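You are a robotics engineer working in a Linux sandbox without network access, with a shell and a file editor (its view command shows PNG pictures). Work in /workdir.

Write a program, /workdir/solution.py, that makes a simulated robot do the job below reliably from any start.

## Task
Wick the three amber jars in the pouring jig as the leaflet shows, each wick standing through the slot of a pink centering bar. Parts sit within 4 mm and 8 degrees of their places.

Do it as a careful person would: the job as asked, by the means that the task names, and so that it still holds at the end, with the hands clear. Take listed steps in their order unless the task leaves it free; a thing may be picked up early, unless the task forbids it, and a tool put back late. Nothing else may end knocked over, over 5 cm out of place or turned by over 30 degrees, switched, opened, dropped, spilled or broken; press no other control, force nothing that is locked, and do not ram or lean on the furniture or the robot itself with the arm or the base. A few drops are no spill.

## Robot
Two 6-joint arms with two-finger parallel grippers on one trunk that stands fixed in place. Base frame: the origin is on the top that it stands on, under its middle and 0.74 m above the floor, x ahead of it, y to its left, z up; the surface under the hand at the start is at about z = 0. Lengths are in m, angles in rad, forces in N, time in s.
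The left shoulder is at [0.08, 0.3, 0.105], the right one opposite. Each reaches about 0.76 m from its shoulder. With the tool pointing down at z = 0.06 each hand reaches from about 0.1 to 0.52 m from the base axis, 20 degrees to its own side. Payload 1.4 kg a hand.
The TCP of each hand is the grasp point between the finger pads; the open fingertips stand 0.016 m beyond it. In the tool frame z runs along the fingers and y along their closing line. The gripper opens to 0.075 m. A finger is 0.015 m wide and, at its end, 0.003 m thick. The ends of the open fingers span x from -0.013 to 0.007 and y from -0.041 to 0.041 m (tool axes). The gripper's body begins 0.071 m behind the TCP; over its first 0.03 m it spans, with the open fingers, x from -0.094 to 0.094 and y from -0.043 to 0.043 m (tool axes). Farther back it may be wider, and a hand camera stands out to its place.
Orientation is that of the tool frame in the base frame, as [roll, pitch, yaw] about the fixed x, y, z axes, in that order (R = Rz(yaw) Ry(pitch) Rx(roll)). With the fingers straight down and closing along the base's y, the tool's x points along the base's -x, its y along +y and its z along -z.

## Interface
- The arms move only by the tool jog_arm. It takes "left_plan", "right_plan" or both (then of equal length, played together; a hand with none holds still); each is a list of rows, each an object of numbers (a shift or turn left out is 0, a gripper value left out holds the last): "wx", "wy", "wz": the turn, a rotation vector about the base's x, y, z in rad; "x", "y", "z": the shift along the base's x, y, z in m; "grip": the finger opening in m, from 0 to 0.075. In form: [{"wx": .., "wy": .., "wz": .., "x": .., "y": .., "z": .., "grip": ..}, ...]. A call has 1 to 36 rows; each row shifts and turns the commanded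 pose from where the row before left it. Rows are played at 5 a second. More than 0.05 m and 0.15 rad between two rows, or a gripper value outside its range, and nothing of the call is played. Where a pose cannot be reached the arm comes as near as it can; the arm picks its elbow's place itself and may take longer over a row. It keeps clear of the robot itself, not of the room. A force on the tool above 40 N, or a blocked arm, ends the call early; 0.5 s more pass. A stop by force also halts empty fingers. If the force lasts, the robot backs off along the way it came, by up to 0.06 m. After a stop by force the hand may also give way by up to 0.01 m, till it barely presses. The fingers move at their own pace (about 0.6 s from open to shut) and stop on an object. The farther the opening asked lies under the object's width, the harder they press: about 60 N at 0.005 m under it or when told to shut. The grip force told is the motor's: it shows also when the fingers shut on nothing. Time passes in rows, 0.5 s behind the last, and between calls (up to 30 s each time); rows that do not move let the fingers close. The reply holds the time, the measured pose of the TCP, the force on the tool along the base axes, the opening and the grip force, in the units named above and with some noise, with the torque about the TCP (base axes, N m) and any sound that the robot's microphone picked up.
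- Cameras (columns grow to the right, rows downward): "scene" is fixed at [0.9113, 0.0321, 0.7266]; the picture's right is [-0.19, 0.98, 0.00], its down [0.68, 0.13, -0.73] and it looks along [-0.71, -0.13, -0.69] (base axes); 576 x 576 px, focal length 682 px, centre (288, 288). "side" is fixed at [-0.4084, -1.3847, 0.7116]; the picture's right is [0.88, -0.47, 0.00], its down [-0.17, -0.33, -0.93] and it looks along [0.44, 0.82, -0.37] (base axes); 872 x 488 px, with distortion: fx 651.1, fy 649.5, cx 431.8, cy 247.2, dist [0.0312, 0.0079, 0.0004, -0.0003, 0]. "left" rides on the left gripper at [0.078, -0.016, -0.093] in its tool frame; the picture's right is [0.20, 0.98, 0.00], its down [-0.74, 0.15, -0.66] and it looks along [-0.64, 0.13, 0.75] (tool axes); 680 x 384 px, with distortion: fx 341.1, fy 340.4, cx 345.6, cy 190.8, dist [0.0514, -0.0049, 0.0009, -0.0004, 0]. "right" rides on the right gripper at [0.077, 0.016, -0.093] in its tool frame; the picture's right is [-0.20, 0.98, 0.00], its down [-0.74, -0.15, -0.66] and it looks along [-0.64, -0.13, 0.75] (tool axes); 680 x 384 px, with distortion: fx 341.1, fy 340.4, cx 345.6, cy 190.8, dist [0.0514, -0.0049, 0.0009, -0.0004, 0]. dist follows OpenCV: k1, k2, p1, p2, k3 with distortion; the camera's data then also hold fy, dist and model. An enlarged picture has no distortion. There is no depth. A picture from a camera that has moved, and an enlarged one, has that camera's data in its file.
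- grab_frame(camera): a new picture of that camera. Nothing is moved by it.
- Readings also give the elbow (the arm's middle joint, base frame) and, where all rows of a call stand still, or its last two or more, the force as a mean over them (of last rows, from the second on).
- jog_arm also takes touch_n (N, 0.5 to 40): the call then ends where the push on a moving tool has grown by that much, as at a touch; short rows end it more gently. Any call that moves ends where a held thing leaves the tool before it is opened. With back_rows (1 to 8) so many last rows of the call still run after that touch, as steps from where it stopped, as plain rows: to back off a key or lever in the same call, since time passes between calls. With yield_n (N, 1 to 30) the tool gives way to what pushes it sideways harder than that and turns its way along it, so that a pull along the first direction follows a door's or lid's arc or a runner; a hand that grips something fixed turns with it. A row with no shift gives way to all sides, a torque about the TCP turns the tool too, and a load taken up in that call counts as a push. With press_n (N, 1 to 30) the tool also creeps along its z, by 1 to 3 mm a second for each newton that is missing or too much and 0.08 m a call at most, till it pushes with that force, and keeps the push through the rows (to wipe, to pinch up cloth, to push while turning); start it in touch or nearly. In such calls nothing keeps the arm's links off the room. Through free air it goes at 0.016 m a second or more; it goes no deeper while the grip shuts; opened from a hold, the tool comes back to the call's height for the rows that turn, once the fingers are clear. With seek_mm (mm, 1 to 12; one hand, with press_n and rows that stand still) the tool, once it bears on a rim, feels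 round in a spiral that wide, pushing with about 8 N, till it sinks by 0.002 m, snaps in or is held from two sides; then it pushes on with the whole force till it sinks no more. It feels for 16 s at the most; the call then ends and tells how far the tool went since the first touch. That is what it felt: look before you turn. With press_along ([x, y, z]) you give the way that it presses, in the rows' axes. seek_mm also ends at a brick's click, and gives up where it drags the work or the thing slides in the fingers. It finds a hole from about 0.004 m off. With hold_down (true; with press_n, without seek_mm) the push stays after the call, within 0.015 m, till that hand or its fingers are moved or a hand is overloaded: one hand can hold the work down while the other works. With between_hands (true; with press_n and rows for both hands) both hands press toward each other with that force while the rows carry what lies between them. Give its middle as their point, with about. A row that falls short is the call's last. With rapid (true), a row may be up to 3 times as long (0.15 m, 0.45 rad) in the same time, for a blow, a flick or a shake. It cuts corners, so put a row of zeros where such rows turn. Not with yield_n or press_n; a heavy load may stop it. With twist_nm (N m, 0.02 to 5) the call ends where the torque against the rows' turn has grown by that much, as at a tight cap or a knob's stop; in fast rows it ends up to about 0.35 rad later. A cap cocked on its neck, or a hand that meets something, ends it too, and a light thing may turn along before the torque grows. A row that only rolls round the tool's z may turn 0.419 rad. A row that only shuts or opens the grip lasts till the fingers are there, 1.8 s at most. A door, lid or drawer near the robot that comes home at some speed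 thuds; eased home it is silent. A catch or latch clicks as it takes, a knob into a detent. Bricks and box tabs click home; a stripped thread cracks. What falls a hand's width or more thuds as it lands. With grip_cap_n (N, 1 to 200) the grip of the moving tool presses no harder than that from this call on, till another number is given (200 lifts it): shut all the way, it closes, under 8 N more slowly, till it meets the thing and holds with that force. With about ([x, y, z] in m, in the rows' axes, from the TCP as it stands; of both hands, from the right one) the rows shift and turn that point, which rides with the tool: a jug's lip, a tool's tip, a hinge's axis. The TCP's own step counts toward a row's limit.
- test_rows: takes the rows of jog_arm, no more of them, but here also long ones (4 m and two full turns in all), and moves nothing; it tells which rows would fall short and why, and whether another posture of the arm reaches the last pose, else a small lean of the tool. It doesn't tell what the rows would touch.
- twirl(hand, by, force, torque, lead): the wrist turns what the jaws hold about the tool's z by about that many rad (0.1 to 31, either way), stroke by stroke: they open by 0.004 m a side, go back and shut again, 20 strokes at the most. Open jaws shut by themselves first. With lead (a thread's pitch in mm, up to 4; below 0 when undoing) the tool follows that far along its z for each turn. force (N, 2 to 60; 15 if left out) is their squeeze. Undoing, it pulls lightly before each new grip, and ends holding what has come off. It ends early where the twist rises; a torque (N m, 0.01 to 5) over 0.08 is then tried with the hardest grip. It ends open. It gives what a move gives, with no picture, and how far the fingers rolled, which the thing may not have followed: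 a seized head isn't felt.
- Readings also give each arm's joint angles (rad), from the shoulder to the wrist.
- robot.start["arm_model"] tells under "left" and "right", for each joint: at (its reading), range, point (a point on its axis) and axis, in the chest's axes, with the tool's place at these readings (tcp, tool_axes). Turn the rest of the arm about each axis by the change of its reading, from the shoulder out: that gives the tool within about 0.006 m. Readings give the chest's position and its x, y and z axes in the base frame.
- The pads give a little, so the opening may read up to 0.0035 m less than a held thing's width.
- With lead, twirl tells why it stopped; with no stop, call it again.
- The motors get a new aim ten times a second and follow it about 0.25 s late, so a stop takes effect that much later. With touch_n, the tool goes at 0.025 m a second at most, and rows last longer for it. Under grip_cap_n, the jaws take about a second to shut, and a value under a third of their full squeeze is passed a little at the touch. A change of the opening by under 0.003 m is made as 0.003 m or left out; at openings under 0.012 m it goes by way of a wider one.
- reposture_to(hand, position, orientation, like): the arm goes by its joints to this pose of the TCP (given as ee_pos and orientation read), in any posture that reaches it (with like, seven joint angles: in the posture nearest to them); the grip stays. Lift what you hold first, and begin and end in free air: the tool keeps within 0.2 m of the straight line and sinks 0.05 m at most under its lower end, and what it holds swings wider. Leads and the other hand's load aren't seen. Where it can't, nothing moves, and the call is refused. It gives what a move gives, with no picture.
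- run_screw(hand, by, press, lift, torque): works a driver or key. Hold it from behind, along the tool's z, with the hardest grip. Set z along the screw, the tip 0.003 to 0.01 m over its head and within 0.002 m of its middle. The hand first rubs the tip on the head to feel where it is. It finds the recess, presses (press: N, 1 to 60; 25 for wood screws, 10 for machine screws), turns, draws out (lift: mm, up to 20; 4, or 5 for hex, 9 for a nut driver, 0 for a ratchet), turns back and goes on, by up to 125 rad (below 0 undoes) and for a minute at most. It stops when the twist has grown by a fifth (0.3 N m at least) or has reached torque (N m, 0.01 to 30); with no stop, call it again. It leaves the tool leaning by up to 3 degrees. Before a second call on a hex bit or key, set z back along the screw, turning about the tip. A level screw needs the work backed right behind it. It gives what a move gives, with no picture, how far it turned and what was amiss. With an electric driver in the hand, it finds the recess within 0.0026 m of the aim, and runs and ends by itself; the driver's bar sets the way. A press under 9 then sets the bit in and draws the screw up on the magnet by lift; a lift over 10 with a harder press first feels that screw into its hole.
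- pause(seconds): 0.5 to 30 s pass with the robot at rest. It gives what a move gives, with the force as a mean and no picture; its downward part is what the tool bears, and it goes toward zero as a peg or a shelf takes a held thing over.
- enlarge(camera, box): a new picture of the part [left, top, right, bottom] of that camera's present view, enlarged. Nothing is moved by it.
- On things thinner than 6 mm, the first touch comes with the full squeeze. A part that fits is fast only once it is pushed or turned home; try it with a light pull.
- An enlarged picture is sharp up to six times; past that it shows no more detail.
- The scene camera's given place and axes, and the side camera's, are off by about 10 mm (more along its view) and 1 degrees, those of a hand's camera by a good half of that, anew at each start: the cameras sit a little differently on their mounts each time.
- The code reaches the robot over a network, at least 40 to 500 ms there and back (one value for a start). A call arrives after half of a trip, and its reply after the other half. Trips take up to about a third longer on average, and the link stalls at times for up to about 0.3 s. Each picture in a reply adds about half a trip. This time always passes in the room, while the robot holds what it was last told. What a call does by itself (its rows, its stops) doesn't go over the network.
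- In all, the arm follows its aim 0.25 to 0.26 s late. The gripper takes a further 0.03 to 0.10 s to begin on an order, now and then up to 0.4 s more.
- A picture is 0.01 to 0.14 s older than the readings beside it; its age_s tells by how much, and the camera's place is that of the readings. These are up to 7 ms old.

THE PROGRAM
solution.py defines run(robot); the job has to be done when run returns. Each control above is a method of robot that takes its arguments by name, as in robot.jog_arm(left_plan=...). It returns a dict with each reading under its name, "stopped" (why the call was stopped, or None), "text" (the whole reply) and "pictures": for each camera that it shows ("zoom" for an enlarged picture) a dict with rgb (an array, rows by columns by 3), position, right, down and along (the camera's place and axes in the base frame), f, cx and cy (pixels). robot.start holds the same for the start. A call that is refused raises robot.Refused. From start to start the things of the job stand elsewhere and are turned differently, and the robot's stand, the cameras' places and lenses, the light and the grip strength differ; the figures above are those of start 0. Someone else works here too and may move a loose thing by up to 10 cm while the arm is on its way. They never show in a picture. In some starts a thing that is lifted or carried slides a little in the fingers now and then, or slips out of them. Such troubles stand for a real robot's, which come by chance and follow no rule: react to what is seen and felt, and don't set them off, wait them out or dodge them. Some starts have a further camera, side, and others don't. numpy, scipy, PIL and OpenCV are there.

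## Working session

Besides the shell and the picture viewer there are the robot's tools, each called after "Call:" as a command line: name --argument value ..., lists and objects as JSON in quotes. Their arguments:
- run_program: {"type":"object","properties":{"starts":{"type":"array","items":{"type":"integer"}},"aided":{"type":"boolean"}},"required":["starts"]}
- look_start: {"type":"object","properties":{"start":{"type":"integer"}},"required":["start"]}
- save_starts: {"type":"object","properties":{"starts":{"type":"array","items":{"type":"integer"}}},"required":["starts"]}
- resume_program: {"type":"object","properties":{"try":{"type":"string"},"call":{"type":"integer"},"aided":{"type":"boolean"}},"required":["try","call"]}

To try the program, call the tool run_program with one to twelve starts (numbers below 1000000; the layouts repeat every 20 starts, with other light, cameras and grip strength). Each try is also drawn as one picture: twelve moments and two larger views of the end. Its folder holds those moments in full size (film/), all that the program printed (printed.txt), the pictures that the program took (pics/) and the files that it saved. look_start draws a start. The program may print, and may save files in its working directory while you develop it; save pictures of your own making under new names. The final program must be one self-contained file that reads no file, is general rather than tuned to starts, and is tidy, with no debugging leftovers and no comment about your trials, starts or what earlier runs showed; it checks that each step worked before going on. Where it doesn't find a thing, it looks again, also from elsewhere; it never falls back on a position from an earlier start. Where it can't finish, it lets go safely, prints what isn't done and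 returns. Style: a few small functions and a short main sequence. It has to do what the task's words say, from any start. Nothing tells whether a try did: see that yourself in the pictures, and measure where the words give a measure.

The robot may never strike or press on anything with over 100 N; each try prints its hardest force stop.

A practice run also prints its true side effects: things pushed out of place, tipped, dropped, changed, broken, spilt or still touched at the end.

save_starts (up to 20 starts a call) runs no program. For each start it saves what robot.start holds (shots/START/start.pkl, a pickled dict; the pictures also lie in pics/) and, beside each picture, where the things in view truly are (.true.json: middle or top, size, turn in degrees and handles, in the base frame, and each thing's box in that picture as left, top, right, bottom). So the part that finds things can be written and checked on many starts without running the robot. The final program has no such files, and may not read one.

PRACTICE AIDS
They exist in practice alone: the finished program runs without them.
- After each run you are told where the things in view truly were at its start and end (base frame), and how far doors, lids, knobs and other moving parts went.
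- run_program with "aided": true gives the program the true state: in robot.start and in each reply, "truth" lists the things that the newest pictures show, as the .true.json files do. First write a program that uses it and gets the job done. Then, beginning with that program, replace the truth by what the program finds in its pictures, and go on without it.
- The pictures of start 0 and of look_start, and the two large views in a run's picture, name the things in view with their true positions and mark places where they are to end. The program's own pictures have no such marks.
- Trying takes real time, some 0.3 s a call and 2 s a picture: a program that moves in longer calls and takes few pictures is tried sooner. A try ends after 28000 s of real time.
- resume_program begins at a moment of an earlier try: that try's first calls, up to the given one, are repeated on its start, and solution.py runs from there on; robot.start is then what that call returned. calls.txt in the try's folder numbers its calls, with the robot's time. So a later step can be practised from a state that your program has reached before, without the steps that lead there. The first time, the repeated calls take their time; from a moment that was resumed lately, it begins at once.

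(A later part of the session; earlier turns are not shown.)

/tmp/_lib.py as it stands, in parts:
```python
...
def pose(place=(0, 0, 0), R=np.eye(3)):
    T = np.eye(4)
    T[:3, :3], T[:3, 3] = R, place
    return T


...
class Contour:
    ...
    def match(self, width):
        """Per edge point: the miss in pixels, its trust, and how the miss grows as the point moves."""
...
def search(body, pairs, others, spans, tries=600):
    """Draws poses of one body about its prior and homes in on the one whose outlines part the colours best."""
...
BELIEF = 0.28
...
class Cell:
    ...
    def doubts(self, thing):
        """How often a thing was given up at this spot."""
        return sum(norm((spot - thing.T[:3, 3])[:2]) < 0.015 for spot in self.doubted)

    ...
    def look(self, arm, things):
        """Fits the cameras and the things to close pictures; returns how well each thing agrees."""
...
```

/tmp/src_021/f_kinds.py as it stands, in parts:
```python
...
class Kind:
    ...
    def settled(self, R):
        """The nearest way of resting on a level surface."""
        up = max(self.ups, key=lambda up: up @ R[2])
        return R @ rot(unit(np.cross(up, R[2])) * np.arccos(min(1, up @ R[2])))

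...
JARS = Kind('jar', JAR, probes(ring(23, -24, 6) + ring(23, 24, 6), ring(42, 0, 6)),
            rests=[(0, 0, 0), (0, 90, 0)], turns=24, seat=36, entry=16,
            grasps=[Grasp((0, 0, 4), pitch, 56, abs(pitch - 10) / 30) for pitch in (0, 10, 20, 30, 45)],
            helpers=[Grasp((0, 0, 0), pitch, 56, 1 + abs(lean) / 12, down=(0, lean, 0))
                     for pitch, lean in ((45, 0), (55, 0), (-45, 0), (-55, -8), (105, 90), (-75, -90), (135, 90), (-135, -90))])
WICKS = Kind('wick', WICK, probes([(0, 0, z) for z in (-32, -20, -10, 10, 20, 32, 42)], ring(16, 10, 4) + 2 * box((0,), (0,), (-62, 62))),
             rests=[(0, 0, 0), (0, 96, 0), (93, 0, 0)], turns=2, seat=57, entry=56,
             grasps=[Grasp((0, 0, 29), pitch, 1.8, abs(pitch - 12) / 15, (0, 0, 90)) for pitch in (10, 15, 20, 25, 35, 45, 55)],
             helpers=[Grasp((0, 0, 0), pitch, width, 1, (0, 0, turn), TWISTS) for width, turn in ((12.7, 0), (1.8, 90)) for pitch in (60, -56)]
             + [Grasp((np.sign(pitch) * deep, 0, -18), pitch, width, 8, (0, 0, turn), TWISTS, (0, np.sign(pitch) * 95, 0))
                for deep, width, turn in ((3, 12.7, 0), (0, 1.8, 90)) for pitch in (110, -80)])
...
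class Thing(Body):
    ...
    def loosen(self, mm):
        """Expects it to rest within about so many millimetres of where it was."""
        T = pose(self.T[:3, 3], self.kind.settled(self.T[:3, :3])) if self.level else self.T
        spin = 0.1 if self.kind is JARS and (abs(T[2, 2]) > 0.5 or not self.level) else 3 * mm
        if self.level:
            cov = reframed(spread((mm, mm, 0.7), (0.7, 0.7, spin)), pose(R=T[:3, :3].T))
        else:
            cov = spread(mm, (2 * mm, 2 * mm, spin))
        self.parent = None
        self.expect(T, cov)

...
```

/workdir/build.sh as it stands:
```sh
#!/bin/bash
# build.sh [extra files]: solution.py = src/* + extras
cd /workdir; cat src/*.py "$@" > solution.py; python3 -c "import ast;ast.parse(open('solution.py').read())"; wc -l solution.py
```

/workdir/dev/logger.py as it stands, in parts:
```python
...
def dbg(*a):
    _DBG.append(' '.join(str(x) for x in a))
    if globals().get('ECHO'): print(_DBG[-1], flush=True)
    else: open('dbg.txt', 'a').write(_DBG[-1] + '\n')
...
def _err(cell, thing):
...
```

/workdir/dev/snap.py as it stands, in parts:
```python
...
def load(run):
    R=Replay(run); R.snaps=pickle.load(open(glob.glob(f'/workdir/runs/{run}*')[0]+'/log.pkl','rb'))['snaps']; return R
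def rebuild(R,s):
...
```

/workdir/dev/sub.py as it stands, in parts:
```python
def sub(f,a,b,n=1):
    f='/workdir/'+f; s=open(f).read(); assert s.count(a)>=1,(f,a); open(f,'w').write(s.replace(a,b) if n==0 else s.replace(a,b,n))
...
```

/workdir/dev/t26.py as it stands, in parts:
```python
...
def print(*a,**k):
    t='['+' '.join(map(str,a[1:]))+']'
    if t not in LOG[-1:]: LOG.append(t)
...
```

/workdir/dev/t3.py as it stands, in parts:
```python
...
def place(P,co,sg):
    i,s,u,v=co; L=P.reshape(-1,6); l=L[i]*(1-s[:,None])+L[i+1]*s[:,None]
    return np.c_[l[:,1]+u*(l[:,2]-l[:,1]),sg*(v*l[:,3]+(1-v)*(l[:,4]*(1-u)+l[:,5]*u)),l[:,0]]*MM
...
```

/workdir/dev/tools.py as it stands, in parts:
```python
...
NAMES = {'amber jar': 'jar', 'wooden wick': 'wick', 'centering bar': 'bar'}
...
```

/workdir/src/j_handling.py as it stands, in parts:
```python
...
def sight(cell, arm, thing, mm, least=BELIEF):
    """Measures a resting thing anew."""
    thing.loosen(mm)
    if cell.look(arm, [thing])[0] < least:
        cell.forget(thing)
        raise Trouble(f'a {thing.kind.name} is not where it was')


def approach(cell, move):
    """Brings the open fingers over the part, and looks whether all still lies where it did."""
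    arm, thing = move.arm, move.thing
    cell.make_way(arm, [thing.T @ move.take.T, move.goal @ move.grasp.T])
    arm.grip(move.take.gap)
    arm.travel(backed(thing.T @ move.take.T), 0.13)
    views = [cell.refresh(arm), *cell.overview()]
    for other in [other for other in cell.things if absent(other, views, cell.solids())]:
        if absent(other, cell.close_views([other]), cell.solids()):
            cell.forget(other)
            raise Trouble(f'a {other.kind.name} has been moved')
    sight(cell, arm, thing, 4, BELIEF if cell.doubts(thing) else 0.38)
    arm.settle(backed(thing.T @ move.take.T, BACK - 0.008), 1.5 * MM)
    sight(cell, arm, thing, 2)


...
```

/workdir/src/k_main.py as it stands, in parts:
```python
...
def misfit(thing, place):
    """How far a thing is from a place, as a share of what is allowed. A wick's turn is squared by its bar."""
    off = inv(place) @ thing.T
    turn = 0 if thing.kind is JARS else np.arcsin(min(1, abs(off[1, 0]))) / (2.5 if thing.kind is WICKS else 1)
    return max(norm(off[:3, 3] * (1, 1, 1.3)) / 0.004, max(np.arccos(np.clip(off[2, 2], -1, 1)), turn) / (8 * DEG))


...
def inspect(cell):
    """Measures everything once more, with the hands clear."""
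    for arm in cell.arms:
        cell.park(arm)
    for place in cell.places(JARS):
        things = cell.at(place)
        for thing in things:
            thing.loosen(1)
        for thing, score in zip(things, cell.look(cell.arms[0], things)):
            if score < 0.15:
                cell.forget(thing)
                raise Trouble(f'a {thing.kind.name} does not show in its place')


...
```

```bash
cd /workdir; cat dev/logger.py; cat dev/looks.py; cat dev/sum.py; ls runs | tail -30
```

```text
# ---- dev only: log to dbg.txt
_DBG = []
def dbg(*a):
    _DBG.append(' '.join(str(x) for x in a))
    if globals().get('ECHO'): print(_DBG[-1], flush=True)
    else: open('dbg.txt', 'a').write(_DBG[-1] + '\n')
_NAMES = {'amber jar': 'jar', 'wooden wick': 'wick', 'centering bar': 'bar'}
def _n(cell): return '#%d' % (cell.robot.i if getattr(type(cell.robot), 'replay', 0) else len(cell.robot.log))
def _truth(cell):
    tr = cell.robot.truth or []
    for t in tr:
        if t['name'] == 'pouring jig': cell._jig = t['centre']
    return tr
def _err(cell, thing):
    tr = _truth(cell)
    if not hasattr(cell, '_jig'): return ''
    j = cell._jig
    T = np.array([[0, 1, 0, j[0]], [-1, 0, 0, j[1]], [0, 0, 1, 0.012], [0, 0, 0, 1.]]) @ inv(cell.jig.T) @ thing.T
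    ts = [t for t in tr if _NAMES.get(t['name']) == thing.kind.name]
    if not ts: return 'unseen'
    t = min(ts, key=lambda t: norm(T[:3, 3] - t['centre'])); d = (T[:3, 3] - t['centre']) * 1000
    if norm(d) > 25: return 'FAR(%.0f %.0f %.0f)' % tuple(T[:3, 3] * 1000)
    yaw = np.degrees(np.arctan2(T[1, 0], T[0, 0])); tilt = np.degrees(np.arccos(np.clip(T[2, 2], -1, 1)))
    return 'err(%.1f %.1f %.1f' % tuple(d) + ('' if thing.kind is JARS else ' y%.0f' % ((yaw - t['yaw'] + 90) % 180 - 90)) + ' t%.0f/%d z%.0f)' % (tilt, t['tilt'], t['centre'][2] * 1000)
def _tw(T): return '[%.1f %.1f %.1f|%.1f %.1f %.1f]' % tuple(to_twist(T) / ([MM] * 3 + [DEG] * 3))
def _wrap(owner, name):
    def deco(f):
        old = owner[name] if isinstance(owner, dict) else getattr(owner, name)
        new = lambda *a, **k: f(old, *a, **k)
        if isinstance(owner, dict): owner[name] = new
        else: setattr(owner, name, new)
    return deco
@_wrap(Cell, 'look')
def _(old, cell, arm, things, *a, **k):
    h0, l0, n0 = arm.hand.T, [t.local for t in things], _n(cell)
    r = old(cell, arm, things, *a, **k)
    dbg(n0, '  look hand', _tw(inv(h0) @ arm.hand.T), *['| %s %.2f %s %s' % (t.kind.name, s, _err(cell, t), 'held' + _tw(t.local @ t.grasp.T) if t.parent else 'd' + _tw(inv(l) @ t.local)) for t, s, l in zip(things, r, l0)])
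    return r
@_wrap(Cell, 'fix')
def _(old, cell, arm, view, q):
    h0 = view.parent.T; r = old(cell, arm, view, q); _truth(cell)
    dbg(_n(cell), '  fix', r, _tw(inv(h0) @ view.parent.T)); return r
@_wrap(Arm, 'advance')
def _(old, arm, T, *a, **k):
    n0 = _n(arm.cell)
    r = old(arm, T, *a, **k); dbg(n0, _n(arm.cell), '  advance short %.1f' % (r / MM), _tw(inv(T) @ arm.hand.T)); return r
@_wrap(Arm, 'settle')
def _(old, arm, T, *a, **k):
    n0 = _n(arm.cell)
    r = old(arm, T, *a, **k); dbg(n0, _n(arm.cell), '  settle', _tw(inv(T) @ arm.hand.T)); return r
@_wrap(Arm, 'grip')
def _(old, arm, gap, *a, **k):
    h0 = arm.hand.T
    r = old(arm, gap, *a, **k); dbg(_n(arm.cell), '  grip %.1f -> %.1f' % (gap / MM, arm.gap / MM), _tw(inv(h0) @ arm.hand.T)); return r
@_wrap(Arm, 'jog')
def _(old, arm, *a, **k):
    r = old(arm, *a, **k)
    if r: dbg(_n(arm.cell), '  STOPPED', r)
    return r
@_wrap(globals(), 'plan')
def _(old, cell, kind, *a):
    m = old(cell, kind, *a)
    dbg(_n(cell), 'PLAN', m.arm.side, m.thing.kind.name, (m.thing.T[:3, 3] * 1000).round(), '->', (m.goal[:3, 3] * 1000).round(), 'relay' * (not m.entry), 'g%d cost %.1f' % ((m.thing.kind.grasps + m.thing.kind.helpers).index(m.grasp), m.cost)); return m
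@_wrap(globals(), 'find')
def _(old, cell, kind, views, spots):
    known = cell.all(kind); r = old(cell, kind, views, spots)
    if len(known) < 3: dbg(_n(cell), 'FIND', kind.name, len(known), '->', len(cell.all(kind)), *[_err(cell, t) for t in cell.all(kind) if t not in known])
    return r
_tinit = Trouble.__init__
def _trouble(self, *a):
    _tinit(self, *a); dbg('TROUBLE', *a)
Trouble.__init__ = _trouble
_SNAPS = []
def _snap(cell, what, arm, things=()):
    gi = lambda t: None if t.grasp is None else (t.kind.grasps + t.kind.helpers).index(t.grasp)
    _SNAPS.append(dict(n=int(_n(cell)[1:]), what=what, arm=cell.arms.index(arm), focus=[cell.things.index(t) for t in things],
        arms=[dict(q=a.q, gap=a.gap, errors=a.chain.errors, cov=a.chain.cov, mount=a.mount, reading=a.reading) for a in cell.arms],
        things=[dict(kind=KINDS.index(t.kind), local=t.local, prior=t.prior, cov=t.cov, level=t.level, grasp=gi(t),
                     held=[i for i, a in enumerate(cell.arms) if a.load is t]) for t in cell.things],
        scene_ok=None in cell.cameras, greys={k: list(v) for k, v in cell.greys.items()}, jig=cell.jig.T, scene=(cell.scene.prior, cell.scene.cov), truejig=getattr(cell, '_jig', None)))
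@_wrap(Cell, 'look')
def _(old, cell, arm, things, *a, **k):
    _snap(cell, 'look', arm, things); return old(cell, arm, things, *a, **k)
@_wrap(Cell, 'refresh')
def _(old, cell, arm):
    _snap(cell, 'refresh', arm); return old(cell, arm)
@_wrap(Cell, 'view')
def _(old, cell, *a, **k):
    v = old(cell, *a, **k)
    if v: v.n = int(_n(cell)[1:]) - 1
    return v
_SHAPES = {id(v): k for k, v in globals().items() if isinstance(v, Shape)} | {id(v): k for k, v in FINGERS.items()}
@_wrap(globals(), 'find_in_places')
def _(old, cell, kind, views):
    if kind is JARS:
        _snap(cell, 'find', cell.arms[0]); _SNAPS[-1].update(doubted=list(cell.doubted), views=[(v.n, v.T, [(_SHAPES[id(b.shape)], b.T) for b in v.blockers]) for v in views], whites=[v.white for v in views])
    known = cell.all(kind); old(cell, kind, views)
    if len(cell.all(kind)) > len(known): dbg(_n(cell), 'FOUND IN PLACE', kind.name, *[_err(cell, t) for t in cell.all(kind) if t not in known])
"""looks.py RUN..: re-runs every look and fix of runs with today's code; error statistics against the truth."""
from snap import *
import snap, time, re, collections
snap.ECHO=False; os.chdir('/tmp')
if os.environ.get('NOWB'): snap.Cell.balanced=lambda s,v,g:v
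st=collections.defaultdict(list); t0=time.time(); fails=[]
for run in sys.argv[1:]:
    R=load(run)
    for s in R.snaps:
        if s['what']=='find': continue
        c,arm,things=rebuild(R,s)
        if s['what']=='refresh':
            v=c.view(arm); ok=c.fix(arm,v,arm.q); st['fix'].append([ok]*4); fails+=[] if ok else ['%s:%d'%(run[-2:],s['n'])]; continue
        sc=c.look(arm,things)
        for t,q in zip(things,sc):
            e=snap._err(c,t); m=re.match(r'err\((\S+) (\S+) (\S+)',e)
            if m:
                d=np.array([float(x) for x in m.groups()]); st[t.kind.name+('-held' if t.parent else '')].append([norm(d[:2]),abs(d[2]),q,norm(d)>2.5])
for k,v in sorted(st.items()):
    v=np.array(v,float); print('%-10s n%d'%(k,len(v)),'ok %d'%v[:,0].sum() if k=='fix' else 'xy mean %.2f p95 %.2f  z mean %.2f p95 %.2f  score mean %.2f p5 %.2f  bad %d'%(v[:,0].mean(),np.percentile(v[:,0],95),v[:,1].mean(),np.percentile(v[:,1],95),v[:,2].mean(),np.percentile(v[:,2],5),v[:,3].sum()))
print('%.0f s'%(time.time()-t0),'unfixed',*fails)
"""Summary of runs: python3 sum.py 011"""
import sys,glob,re,os
for d in sorted(glob.glob('/workdir/runs/%s*'%sys.argv[1])):
    L=open(d+'/dbg.txt').read().split('\n') if os.path.exists(d+'/dbg.txt') else []
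    o=[];n=''
    for l in L:
        if l.startswith('#'): n=l.split()[0]
        if 'PLAN' in l: w=l.split(); o.append(w[2][0].upper()+w[3][0]+('*' if 'relay' in l else ''))
        elif 'CHAOS' in l: o.append('CHAOS')
        elif 'TROUBLE' in l: o.append('[%s %s]'%(n,l[8:]))
        elif 'STOPPED' in l and 'left the tool' not in l: o.append('{%s}'%l[:90])
        elif 'FIND' in l and ('FAR' in l or '-> 3' not in l): o.append('<%s>'%l[:110])
        elif 'advance' in l and float(l.split('short')[1].split()[0])>2.5: o.append('(%s short %s)'%(n,l.split('short')[1].split()[0]))
    print(os.path.basename(d),' '.join(o))
017_start75
017_start76
017_start78
017_start79
018_start60
018_start61
018_start65
018_start67
018_start68
018_start73
018_start74
018_start79
019_start68
020_start68
021_start82
021_start88
021_start90
021_start91
021_start95
021_start96
021_start97
021_start98
022_start80
022_start83
022_start84
022_start85
022_start86
022_start89
022_start91
022_start92
```

```bash
cd /workdir; tail -60 runs/022_start92/dbg.txt | cut -c1-200
```

```text
#420   look hand [-0.4 0.9 0.9|-0.1 -0.1 -0.1] | bar 0.80 err(-0.6 0.3 0.1 y0 t0/0 z81) d[-0.1 -0.2 -0.1|0.5 0.0 0.2]
#425   grip 75.0 -> 74.5 [0.9 -0.3 -0.2|-0.0 -0.2 -0.3]
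#426   fix True [-0.2 0.1 0.4|-0.0 0.0 0.0]
#426 PLAN right bar [ 352. -236.   14.] -> [293. 120.  81.]  g6 cost 3.2
#427   grip 44.1 -> 44.5 [-0.7 -0.1 -0.3|0.0 -0.2 0.0]
#430   fix False [-0.0 0.0 -0.0|-0.0 -0.0 0.0]
#431   look hand [1.2 1.4 -0.3|-0.1 0.1 -0.1] | bar 0.61 err(0.2 -0.3 -0.0 y-0 t18/18 z15) d[-0.4 -0.1 0.7|0.1 0.0 -0.0]
#434 #435   settle [0.9 0.1 0.8|0.1 0.1 -0.4]
#435   look hand [-0.9 0.0 -0.4|-0.0 -0.0 0.1] | bar 0.65 err(0.2 -0.2 0.1 y-0 t18/18 z15) d[-0.1 0.0 0.1|0.0 -0.0 0.1]
#438 #443   advance short -0.3 [0.9 -1.2 0.3|0.5 0.3 0.2]
#444   grip 0.0 -> 23.5 [-0.4 1.1 0.5|-0.1 -0.3 -0.1]
#447   fix True [0.3 -0.7 0.4|0.1 0.1 0.1]
#447   look hand [0.3 0.1 0.1|0.0 0.0 0.0] | bar 0.74 err(-0.3 0.3 0.8 y0 t2/3 z136) held[-1.3 0.1 -3.1|-0.6 -3.0 0.2] | wick 0.62 err(-0.2 -0.6 -0.4 y-7 t0/0 z69) d[0.9 0.1 -0.6|0.4 0.0 -7.1] | jar 0
#450 #455   settle [1.4 0.8 1.2|-0.3 0.5 0.1]
#455   look hand [-0.3 -0.1 -0.1|-0.0 -0.0 0.0] | bar 0.74 err(-0.3 -0.5 0.6 y-0 t1/1 z130) held[-1.2 0.1 -3.2|-0.6 -2.9 0.3] | wick 0.62 err(-0.4 -0.8 -0.6 y-6 t0/0 z69) d[0.2 -0.1 -0.2|0.4 0.1 1.3] 
#458 #464   advance short 0.5 [-0.8 -0.7 -0.3|0.1 -0.1 0.0]
#464 #472   advance short -2.5 [1.7 0.5 2.1|-0.3 0.2 0.2]
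#472 #474   advance short 0.2 [0.2 0.1 -0.2|0.1 -0.1 0.1]
#474 #476   advance short 0.1 [-0.6 -0.0 -1.2|0.1 -0.1 -0.2]
#476 #479   advance short 2.7 [-1.9 -0.8 -2.4|0.2 -0.2 -0.2]
#479 #480   advance short 2.5 [1.0 -0.2 -2.4|0.4 -0.0 -0.2]
#483   fix True [-0.1 -0.4 -0.2|0.1 0.0 0.1]
#483   look hand [0.1 0.0 -0.2|0.0 -0.0 0.0] | bar 0.74 err(-0.5 0.1 0.0 y-0 t1/0 z134) held[-1.2 0.1 -3.3|-0.6 -2.9 0.3] | wick 0.63 err(-0.3 -0.7 -0.5 y-8 t0/0 z69) d[-3.0 -1.2 0.1|0.4 -0.0 -1.3] | 
#486 #491   settle [-1.4 0.5 -0.1|0.0 -0.3 -0.3]
#491   look hand [0.1 -0.4 -0.3|0.0 -0.0 0.1] | bar 0.74 err(-0.7 -0.5 -0.3 y0 t0/1 z133) held[-1.2 0.1 -3.3|-0.7 -3.0 0.3] | wick 0.63 err(-0.3 -0.6 -0.5 y-8 t0/0 z69) d[-0.1 -0.0 0.0|0.5 0.0 0.1] | 
#494 #500   advance short -0.0 [0.0 0.3 0.0|0.1 0.0 -0.2]
#500 #506   advance short 0.5 [-0.1 -0.7 -0.5|0.1 -0.1 -0.0]
#506 #509   advance short 0.5 [-0.2 0.1 -0.5|-0.2 -0.2 0.1]
#509 #512   advance short 0.3 [-0.2 -0.6 0.3|0.1 -0.1 0.2]
#512 #515   advance short 2.3 [-3.8 -1.3 -1.5|0.4 -1.3 -0.3]
#515 #516   advance short 2.4 [-2.6 -1.6 -1.0|0.6 -0.6 -0.4]
#517   grip 35.0 -> 34.5 [7.7 3.0 3.8|-1.0 1.8 0.4]
#519   look hand [-0.8 1.5 0.1|-0.1 -0.0 -0.2] | bar 0.76 err(-0.4 0.2 0.3 y0 t1/0 z81) d[-3.1 2.0 -1.6|0.8 -0.0 2.0]
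#524   grip 75.0 -> 74.5 [1.1 -0.1 1.1|-0.2 0.1 0.3]
#525   fix True [0.3 0.1 -0.1|0.1 -0.0 0.0]
#525 PLAN right bar [ 266. -235.    8.] -> [292. -56.  81.]  g5 cost 7.3
#526   grip 46.2 -> 46.5 [-0.1 0.0 0.1|-0.0 0.0 0.0]
#528   fix True [0.2 0.9 0.4|0.1 0.1 -0.0]
#529   look hand [0.3 0.1 -0.8|0.2 -0.0 -0.0] | bar 0.74 err(0.2 -0.1 0.2 y0 t1/0 z8) d[0.0 0.2 0.6|-1.5 0.2 -0.3]
#532 #533   settle [-0.3 -0.1 1.2|0.6 0.2 0.3]
#533   look hand [0.3 0.2 -0.5|0.1 0.0 -0.0] | bar 0.73 err(0.3 -0.1 0.4 y0 t2/0 z8) d[-0.1 -0.0 0.2|-1.6 0.3 0.1]
#536 #541   advance short 0.4 [0.5 -0.5 -0.4|0.0 0.1 0.2]
#542   grip 0.0 -> 25.0 [-0.1 2.9 0.4|-0.7 -0.0 -0.0]
#545   fix True [0.1 -0.5 0.1|0.1 0.1 0.1]
#545   look hand [0.1 0.1 -0.0|0.0 0.0 0.0] | bar 0.52 err(-1.0 -0.2 0.3 y0 t6/9 z133) held[-0.1 1.2 2.0|5.9 -0.1 -0.5] | jar 0.71 err(0.4 0.3 -0.1 t0/0 z48) d[0.0 0.1 0.1|0.0 -0.1 -0.0] | wick 0.75 e
#548 #553   settle [-0.6 0.1 -0.9|-0.0 -0.1 0.1]
#553   look hand [-0.2 0.4 0.1|0.0 0.0 -0.1] | bar 0.64 err(-0.3 0.5 -0.3 y-0 t3/4 z133) held[-0.2 1.6 2.4|8.8 -0.2 -1.0] | jar 0.73 err(0.3 0.3 -0.2 t0/0 z48) d[0.0 -0.1 -0.0|0.1 -0.1 -0.0] | wick 0.
#556 #562   advance short -1.2 [1.3 -0.2 0.9|-0.2 0.0 0.1]
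#562 #567   advance short 0.5 [0.4 0.9 -0.5|-0.0 -0.0 -0.2]
#567 #569   advance short -0.1 [0.5 0.7 0.2|0.0 -0.1 -0.2]
#569 #571   advance short 0.5 [-0.3 -1.0 1.1|-0.1 0.0 0.0]
#571 #573   advance short 0.8 [0.3 -0.5 -0.7|0.1 -0.3 -0.1]
#573 #577   advance short 1.6 [1.6 -0.5 -0.2|-0.1 0.3 0.1]
#578   grip 35.0 -> 35.4 [-0.5 0.2 -1.0|0.1 0.0 -0.0]
#580   look hand [-0.5 0.1 0.1|0.0 -0.0 -0.1] | bar 0.75 err(-0.0 0.2 0.2 y0 t0/0 z81) d[0.9 0.4 0.4|-0.1 0.1 0.4]
#585   grip 75.0 -> 75.0 [-0.2 -0.4 0.3|0.1 -0.1 0.1]
#586   fix True [0.0 0.1 -0.1|-0.0 -0.1 -0.0]
#586   look hand [0.3 0.2 -0.3|-0.0 0.0 -0.0] | wick 0.77 err(0.1 -0.3 -0.0 y-1 t0/0 z69) d[1.8 -0.4 0.5|0.2 0.2 13.3] | bar 0.76 err(-0.4 0.1 0.1 y0 t0/0 z81) d[-0.0 0.0 -0.2|0.1 -0.0 0.1] | jar 0.62
#589   look hand [0.1 0.1 -0.0|0.0 0.0 -0.0] | jar 0.61 err(-1.0 0.1 -0.2 t2/0 z48) d[-0.3 -0.5 -0.2|1.7 -1.7 -0.0] | wick 0.85 err(-0.2 0.1 -0.2 y0 t0/0 z69) d[-2.0 -0.5 0.2|0.1 -0.3 0.4] | bar 0.72 
#592   look hand [0.0 -0.0 -0.0|-0.0 -0.0 0.0] | jar 0.53 err(-0.9 0.2 -0.2 t2/0 z48) d[0.9 -0.7 -0.0|2.0 -1.1 0.0] | wick 0.84 err(-0.3 -0.4 -0.2 y1 t0/0 z69) d[2.1 -0.3 0.1|0.1 -0.2 -1.4] | bar 0.73
```

```bash
cd /workdir; cat dev/trace.py dev/recorder.py dev/snap.py; ls runs/022_start92; ls runs/022_start92/pics | head -5; du -sh runs; df -h /workdir | tail -1
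```

```text
"""trace.py RUN [from to]: prints each change of the true poses of the parts."""
from tools import *
R=Replay(sys.argv[1]); a,b=(int(sys.argv[2]),int(sys.argv[3])) if len(sys.argv)>2 else (0,9999)
known=[]
for n,e in enumerate(R.log):
    if not isinstance(e[2],dict) or not e[2].get('pictures'): continue
    for t in e[2].get('truth') or []:
        if t['name'] not in NAMES: continue
        v=np.r_[np.array(t['centre'])*1000,t['yaw']*(t['name']!='amber jar')/2,t['tilt']/2]
        near=[k for k in known if k[0]==t['name'] and np.abs(k[1]-v).max()<1.6]
        if not near:
            known=[k for k in known if not(k[0]==t['name'] and np.abs(k[1]-v)[:2].max()<15)]+[(t['name'],v)]
            if a<=n<=b: print('#%d'%n,NAMES[t['name']],v[:3].astype(int),'yaw',t['yaw'],'tilt',t['tilt'])

# ---- dev only
import pickle, time, traceback
np.set_printoptions(precision=1, suppress=True, linewidth=200)
class Recorder:
    def __init__(self, robot):
        self._r, self.start, self.Refused, self.log, self.truth = robot, robot.start, robot.Refused, [], robot.start.get('truth')
    def __getattr__(self, name):
        def call(**kw):
            try: r = getattr(self._r, name)(**kw)
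            except self.Refused as e:
                self.log.append((name, kw, str(e))); raise
            k = {a: b for a, b in r.items() if a != 'pictures'}
            k['pictures'] = {c: {a: b for a, b in p.items() if a != 'rgb'} for c, p in (r.get('pictures') or {}).items()}
            self.log.append((name, kw, k))
            if r.get('truth'): self.truth = r['truth']
            return r
        return call
_run = run
def run(robot):
    if type(robot).__name__ == 'Replay': return _run(robot)
    rec = Recorder(robot)
    try: _run(rec)
    except Exception: traceback.print_exc()
    finally:
        pickle.dump(dict(start=robot.start, log=rec.log, snaps=globals().get('_SNAPS')), open('log.pkl', 'wb'))
        print('cpu %.0f s, calls %d, pictures %d' % (time.process_time(), len(rec.log), sum(1 for e in rec.log if e[0] in ('grab_frame', 'enlarge'))))
"""Rebuilds the program's state at a look of an earlier run, with today's code."""
from tools import *
exec(load_src('k')); ECHO=True
exec(open('/workdir/dev/logger.py').read().split('_SNAPS = []')[0])
class Missing(Exception): pass
class Still:
    replay=True
    def __init__(s,R,n):
        s.start,s.R,s.i,s.truth=R.start,R,n,None; s.group=[]
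        while n<len(R.log) and R.log[n][0] in('grab_frame','enlarge'):
            key=(R.log[n][0],R.log[n][1]['camera'])
            if key in [g[0] for g in s.group]: break
            s.group.append((key,n)); n+=1
        seen={}
        for _,k in s.group:
            for t in R.log[k][2].get('truth') or []: seen[t['name'],tuple(t['centre'])]=t
        s.truth=list(seen.values())
    def get(s,name,camera):
        for key,k in s.group:
            if key==(name,camera):
                r=dict(s.R.log[k][2]); r['pictures']={c:dict(p,rgb=cv2.imread(s.R.files[k])[:,:,::-1]) for c,p in r['pictures'].items()}; return r
        raise Missing
    def grab_frame(s,camera): return s.get('grab_frame',camera)
    def enlarge(s,camera,box): return s.get('enlarge',camera)
VIEWS=[]
@_wrap(Cell,'view')
def _(old,cell,*a,**k):
    try: v=old(cell,*a,**k)
    except Missing: return None
    if v: VIEWS.append(v)
    return v
def load(run):
    R=Replay(run); R.snaps=pickle.load(open(glob.glob(f'/workdir/runs/{run}*')[0]+'/log.pkl','rb'))['snaps']; return R
def rebuild(R,s):
    c=Cell(Still(R,s['n'])); VIEWS.clear()
    c.jig=Body(s['jig'],JIG); c.board,c.leaflet=Body(c.jig.T,BOARD),[Body(c.jig.T,LEAFLET)]; c.fixed+=[c.jig,c.board]; c.scene.expect(*s['scene'])
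    c.cameras+=[None]*s.get('scene_ok',True)
    c.greys=R.__dict__.setdefault('greys',c.greys); c.greys.update(s.get('greys',{}))
    if s['truejig'] is not None: c._jig=s['truejig']
    for a,d in zip(c.arms,s['arms']):
        a.q,a.gap,a.mount,a.reading=d['q'],d['gap'],d['mount'],d['reading']; a.chain.errors,a.chain.cov=d['errors'],d['cov']; a.fixes=9; a.renew()
    for d in s['things']:
        k=KINDS[d['kind']]; t=Thing(k,d['local'],d['level']); t.expect(d['prior'],d['cov']); t.local=d['local']
        t.grasp=None if d['grasp'] is None else (k.grasps+k.helpers)[d['grasp']]
        for i in d['held']: c.arms[i].load=t; t.parent=c.arms[i].hand
        c.things.append(t)
    return c,c.arms[s['arm']],[c.things[i] for i in s['focus']]
def show(c,things,k=1):
    out=[]
    for v in VIEWS:
        im=np.ascontiguousarray(((v.image/255)**0.8*255).astype(np.uint8)[:,:,::-1])
        for ct in contours([(v,t) for t in things+[c.jig,c.board]],c.solids()):
            ct.scan(0.002); tr=ct.match(0.3)[1]
            for p,o,w in zip(ct.pixels,ct.outline,tr):
                q=np.round(p*16).astype(int); cv2.circle(im,(int(q[0]),int(q[1])),20,((0,255,0) if o else (255,255,0)) if w>0.2 else (255,0,0),-1,cv2.LINE_AA,4)
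        out.append(im)
    return out
if __name__=='__main__':
    R=load(sys.argv[1]); ims=[]
    for n in map(int,sys.argv[2:]):
        s=[s for s in R.snaps if s['n']==n][0]; c,arm,things=rebuild(R,s)
        if s['what']=='look': c.look(arm,things)
        else: c.refresh(arm)
        ims+=show(c,things)
    tile(ims,min(3,len(ims)),size=(600,400))
calls.txt
dbg.txt
film
film.png
log.pkl
pics
printed.txt
solution.py
000_left.json
000_left.png
000_right.json
000_right.png
000_scene.json
5.0G	runs
/dev/vda        252G  6.6G   75G   9% /
```

```bash
cd /workdir/dev; export OMP_NUM_THREADS=1; cat > finals.py <<'EOF'
"""finals.py RUN..: the last true pose of each part, against its place."""
from tools import *
for d in sorted(sum([glob.glob('/workdir/runs/%s*'%a) for a in sys.argv[1:]],[])):
    if not os.path.exists(d+'/log.pkl'): continue
    log=pickle.load(open(d+'/log.pkl','rb'))['log']; last={}; jig=None
    for e in log:
        if not isinstance(e[2],dict): continue
        for t in e[2].get('truth') or []:
            if t['name']=='pouring jig': jig=np.array(t['centre'])
        if jig is None or not e[2].get('pictures'): continue
        for t in e[2].get('truth') or []:
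            if t['name'] in NAMES:
                off=(np.array(t['centre'])-jig)[:2]*1000; k=round(off[1]/88)
                if abs(k)<2 and abs(off[0])<15 and abs(off[1]-88*k)<15: last[NAMES[t['name']],k]=(off[0],off[1]-88*k,t['centre'][2]*1000,(t['yaw']%180)-90,t['tilt'])
    print(os.path.basename(d),' | '.join(' '.join('%.1f/y%d/t%d'%(np.hypot(*last[n,k][:2]),last[n,k][3],last[n,k][4]) if (n,k) in last else '-' for k in (-1,0,1)) for n in ('wick','bar')))
EOF
PYTHONPATH=. python3 finals.py 018 021 022
```

```text
Traceback (most recent call last):
  File "/workdir/dev/finals.py", line 2, in <module>
    from tools import *
  File "/workdir/dev/tools.py", line 6, in <module>
    import numpy as np, cv2
ModuleNotFoundError: No module named 'cv2'
```

```bash
cd /workdir/dev; export OMP_NUM_THREADS=1; echo $PYTHONPATH; python3 finals.py 018 021 022
```

```text
018_start60 1.0/y1/t0 1.0/y0/t0 0.0/y0/t2 | 1.0/y0/t0 1.0/y0/t0 1.4/y0/t0
018_start61 1.0/y0/t0 0.0/y0/t0 1.0/y0/t0 | 1.4/y0/t0 1.4/y0/t0 1.0/y0/t0
018_start65 1.0/y-1/t0 0.0/y0/t1 1.0/y1/t1 | 1.4/y0/t0 1.4/y0/t0 1.0/y1/t0
018_start67 0.0/y2/t0 0.0/y0/t0 0.0/y0/t2 | 1.0/y0/t0 1.4/y0/t0 1.0/y0/t0
018_start68 1.0/y2/t0 0.0/y0/t0 1.0/y0/t0 | - 1.0/y0/t0 1.0/y0/t0
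018_start73 1.0/y-1/t0 0.0/y0/t0 1.0/y0/t0 | 1.0/y-1/t0 1.4/y0/t0 1.4/y0/t0
018_start74 0.0/y1/t0 1.0/y-1/t0 0.0/y0/t1 | 1.0/y0/t0 1.4/y0/t0 1.4/y0/t0
018_start79 0.0/y0/t0 1.4/y0/t0 0.0/y-1/t0 | 1.0/y0/t0 1.4/y0/t0 1.0/y0/t0
021_start82 1.4/y0/t0 1.0/y-1/t0 0.0/y0/t0 | 1.4/y0/t0 1.4/y0/t0 1.4/y0/t0
021_start88 0.0/y0/t0 1.0/y0/t1 2.0/y4/t0 | 1.0/y0/t0 1.0/y0/t0 1.0/y0/t0
021_start90 1.0/y0/t1 0.0/y0/t0 2.2/y-4/t1 | 1.0/y0/t0 1.0/y0/t0 1.0/y-4/t0
021_start91 1.0/y0/t1 0.0/y0/t0 0.0/y0/t0 | 1.4/y0/t0 1.0/y0/t0 -
021_start95 0.0/y2/t0 0.0/y1/t1 0.0/y0/t1 | 1.4/y0/t0 1.4/y0/t0 1.4/y0/t0
021_start96 0.0/y0/t0 0.0/y1/t0 1.0/y-1/t0 | 1.0/y0/t0 1.0/y0/t0 1.0/y1/t0
021_start97 0.0/y0/t0 1.0/y0/t0 1.0/y0/t0 | 1.0/y0/t0 1.0/y0/t0 1.0/y0/t0
021_start98 1.0/y0/t0 1.0/y-2/t0 0.0/y1/t0 | 1.0/y0/t0 1.0/y0/t0 1.4/y0/t0
022_start80 - - 4.0/y0/t0 | - - -
022_start83 1.0/y0/t0 1.0/y1/t0 0.0/y0/t0 | 1.4/y0/t0 1.4/y0/t0 1.4/y0/t0
022_start84 0.0/y0/t0 1.4/y1/t0 0.0/y0/t0 | 1.4/y0/t0 1.0/y0/t0 1.0/y1/t0
022_start85 1.0/y1/t0 1.0/y0/t0 1.0/y-1/t0 | 1.0/y0/t0 1.0/y0/t0 1.4/y0/t0
022_start86 1.4/y1/t1 1.0/y-1/t2 0.0/y0/t0 | 0.0/y1/t0 1.4/y-1/t0 1.4/y0/t0
022_start89 0.0/y0/t0 0.0/y0/t0 0.0/y0/t0 | 1.4/y0/t0 1.0/y0/t0 1.4/y0/t0
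022_start91 0.0/y0/t0 1.0/y1/t0 0.0/y-1/t0 | 1.4/y0/t0 1.0/y0/t0 1.0/y0/t0
022_start92 1.0/y0/t0 1.0/y0/t0 1.0/y7/t0 | 1.0/y0/t0 1.4/y0/t0 1.0/y2/t0
```

```bash
cd /workdir; cat > /tmp/w.py <<'EOF'
import glob,re,collections,numpy as np
st=collections.defaultdict(list); sc=collections.defaultdict(list)
for f in sorted(glob.glob('/workdir/runs/0[12][812]_*/dbg.txt')):
    if not re.search('018|021|022',f) or 'start80' in f: continue
    for l in open(f):
        if 'look hand' not in l: continue
        parts=l.split('] | ')[1:]
        names=[p.split()[0] for p in parts]; held='held' in l
        for p in parts:
            w=p.split()
            sc[w[0]+('-held' if 'held' in p else '-with-held' if held else '-alone' if len(parts)==1 else '-inspect')].append(float(w[1]))
            m=re.search(r'wick \S+ err\(\S+ \S+ \S+ y(\S+) t\S+ z69\)',p)
            if m and 'held' not in p: st['lineup' if held else 'alone' if len(parts)==1 else 'inspect'].append(abs(int(m.group(1))))
for k,v in st.items(): print(k,len(v),np.bincount(v))
for k,v in sorted(sc.items()): print(k,len(v),np.sort(v)[:14])
EOF
python3 /tmp/w.py
```

```text
alone 72 [44 17  2  0  2  3  0  3  1]
lineup 162 [54 52 12  5  7  2  4  8 13  2  1  1  0  1]
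inspect 63 [33 18  8  2  2]
bar-alone 236 [0.02 0.61 0.64 0.65 0.65 0.66 0.66 0.66 0.67 0.67 0.68 0.71 0.71 0.72]
bar-held 179 [0.52 0.63 0.63 0.64 0.66 0.66 0.67 0.67 0.67 0.67 0.68 0.68 0.68 0.68]
bar-inspect 63 [0.65 0.66 0.67 0.68 0.7  0.7  0.71 0.72 0.72 0.72 0.72 0.72 0.72 0.72]
jar-alone 222 [0.04 0.29 0.35 0.35 0.36 0.37 0.37 0.38 0.41 0.41 0.42 0.42 0.42 0.42]
jar-held 154 [0.39 0.4  0.4  0.41 0.41 0.42 0.43 0.43 0.44 0.45 0.45 0.45 0.45 0.45]
jar-inspect 63 [0.48 0.49 0.5  0.51 0.51 0.51 0.53 0.53 0.53 0.53 0.53 0.53 0.53 0.54]
jar-with-held 312 [0.53 0.53 0.53 0.54 0.55 0.56 0.56 0.56 0.56 0.56 0.57 0.58 0.58 0.58]
wick-alone 210 [0.48 0.51 0.54 0.59 0.59 0.6  0.62 0.62 0.62 0.63 0.63 0.64 0.64 0.64]
wick-held 148 [0.57 0.59 0.59 0.59 0.62 0.64 0.65 0.65 0.65 0.66 0.66 0.66 0.67 0.67]
wick-inspect 63 [0.7  0.72 0.74 0.75 0.75 0.77 0.77 0.78 0.78 0.78 0.78 0.79 0.8  0.8 ]
wick-with-held 164 [0.53 0.53 0.54 0.55 0.55 0.56 0.56 0.57 0.57 0.57 0.57 0.57 0.57 0.58]
```

```bash
cd /workdir/dev; export OMP_NUM_THREADS=1; cat sub.py; cat > /tmp/e1.py <<'EOF'
import sys; sys.path.insert(0,'/workdir/dev')
from sub import *
sub('src/f_kinds.py','''        """Expects it to rest within about so many millimetres of where it was."""
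        T = pose(self.T[:3, 3], self.kind.settled(self.T[:3, :3])) if self.level else self.T
        spin = 0.1 if self.kind is JARS and (abs(T[2, 2]) > 0.5 or not self.level) else 3 * mm
''','''        """Expects it to rest within about so many millimetres of where it was.

        A jar's turn about its axis does not show, a wick's only faintly.
        """
        T = pose(self.T[:3, 3], self.kind.settled(self.T[:3, :3])) if self.level else self.T
        hidden = self.kind is JARS and (abs(T[2, 2]) > 0.5 or not self.level) or self.kind is WICKS and mm < 2
        spin = 0.1 if hidden else 3 * mm
''')
sub('src/k_main.py','''    """How far a thing is from a place, as a share of what is allowed. A wick's turn is squared by its bar."""
    off = inv(place) @ thing.T
    turn = 0 if thing.kind is JARS else np.arcsin(min(1, abs(off[1, 0]))) / (2.5 if thing.kind is WICKS else 1)
''','''    """How far a thing is from a place, as a share of what is allowed."""
    off = inv(place) @ thing.T
    turn = 0 if thing.kind is JARS else np.arcsin(min(1, abs(off[1, 0])))
''')
sub('src/k_main.py','thing.loosen(1)','thing.loosen(2 if thing.kind is WICKS else 1)')
sub('src/j_handling.py','''    sight(cell, arm, thing, 4, BELIEF if cell.doubts(thing) else 0.38)
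''','''    sight(cell, arm, thing, 4, 0.22 if cell.doubts(thing) else 0.33)
''')
sub('src/j_handling.py','''    sight(cell, arm, thing, 2)
''','''    sight(cell, arm, thing, 2, 0.2)
''')
EOF
python3 /tmp/e1.py; cat > t33.py <<'EOF'
"""Wick yaw with the new priors: re-runs the looks at seated wicks, starting from a square wick."""
from snap import *
import snap, re, collections
snap.ECHO=False; os.chdir('/tmp')
st=collections.defaultdict(list)
for run in sys.argv[1:]:
    R=load(run)
    for s in R.snaps:
        if s['what']!='look': continue
        c,arm,things=rebuild(R,s)
        w=[t for t in things if t.kind is WICKS and t.parent is None and abs(t.T[2,3]-0.069)<0.004]
        if not w: continue
        w=w[0]; mode='alone' if len(things)==1 else 'lineup' if any(t.parent for t in things) else 'inspect'
        w.local=pose(w.T[:3,3],c.jig.T[:3,:3]); w.loosen({'alone':1.5,'lineup':1,'inspect':2}[mode])
        c.look(arm,things); e=snap._err(c,w); m=re.match(r'err\((\S+) (\S+) (\S+) y(\S+)',e)
        if m: st[mode].append([np.hypot(float(m[1]),float(m[2])),abs(float(m[4]))])
        if mode=='inspect': print(run,s['n'],e,'yaw %.1f'%np.degrees(np.arcsin((inv(c.jig.T)@w.T)[1,0])))
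for k,v in st.items(): v=np.array(v); print(k,len(v),v.mean(0),v.max(0))
EOF
python3 t33.py 022_start92 022_start84 021_start90 021_start88 022_start83 022_start86
```

```text
def sub(f,a,b,n=1):
    f='/workdir/'+f; s=open(f).read(); assert s.count(a)>=1,(f,a); open(f,'w').write(s.replace(a,b) if n==0 else s.replace(a,b,n))
def between(f,a,b,new):
    f='/workdir/'+f; s=open(f).read(); i=s.index(a); j=s.index(b,i) if b else len(s); open(f,'w').write(s[:i]+new+s[j:])
022_start92 586 err(0.1 -0.4 -0.0 y-0 t0/0 z69) yaw 6.8
022_start92 589 err(-0.2 0.1 -0.1 y0 t0/0 z69) yaw 0.2
022_start92 592 err(-0.3 -0.5 -0.2 y1 t0/0 z69) yaw 1.2
022_start84 730 err(0.1 -0.1 0.0 y0 t0/0 z69) yaw 0.5
022_start84 733 err(0.2 0.6 -0.1 y-1 t0/0 z69) yaw 0.1
022_start84 736 err(-0.2 0.3 0.1 y0 t0/0 z69) yaw 0.3
021_start90 653 err(-0.3 -0.1 0.1 y-0 t0/1 z69) yaw -4.1
021_start90 656 err(-0.4 0.0 -0.1 y-0 t0/0 z69) yaw -0.4
021_start90 659 err(-0.4 0.1 0.2 y-2 t1/1 z69) yaw -1.8
021_start88 685 err(-0.2 -0.2 -0.4 y0 t0/0 z69) yaw 4.3
021_start88 688 err(0.5 -0.1 -0.0 y1 t0/1 z69) yaw 1.3
021_start88 691 err(0.3 -0.2 -0.1 y1 t0/0 z69) yaw 0.7
022_start83 686 err(0.0 0.1 -0.1 y-0 t0/0 z69) yaw -0.0
022_start83 689 err(-0.7 0.0 -0.2 y2 t1/0 z69) yaw 2.9
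022_start83 692 err(-0.6 -0.1 -0.0 y1 t0/0 z69) yaw 1.1
022_start86 669 err(0.5 0.2 0.0 y0 t0/0 z69) yaw 0.3
022_start86 672 err(0.2 -0.2 0.1 y0 t1/2 z69) yaw -0.6
022_start86 675 err(-0.0 -0.9 0.2 y2 t1/1 z69) yaw 3.4
alone 21 [0.52 0.71] [0.89 2.  ]
lineup 49 [0.67 0.53] [1.97 2.  ]
inspect 18 [0.43 0.61] [0.9 2. ]
```

```bash
cd /workdir; ./build.sh dev/logger.py dev/recorder.py
```

```text
1684 solution.py
```

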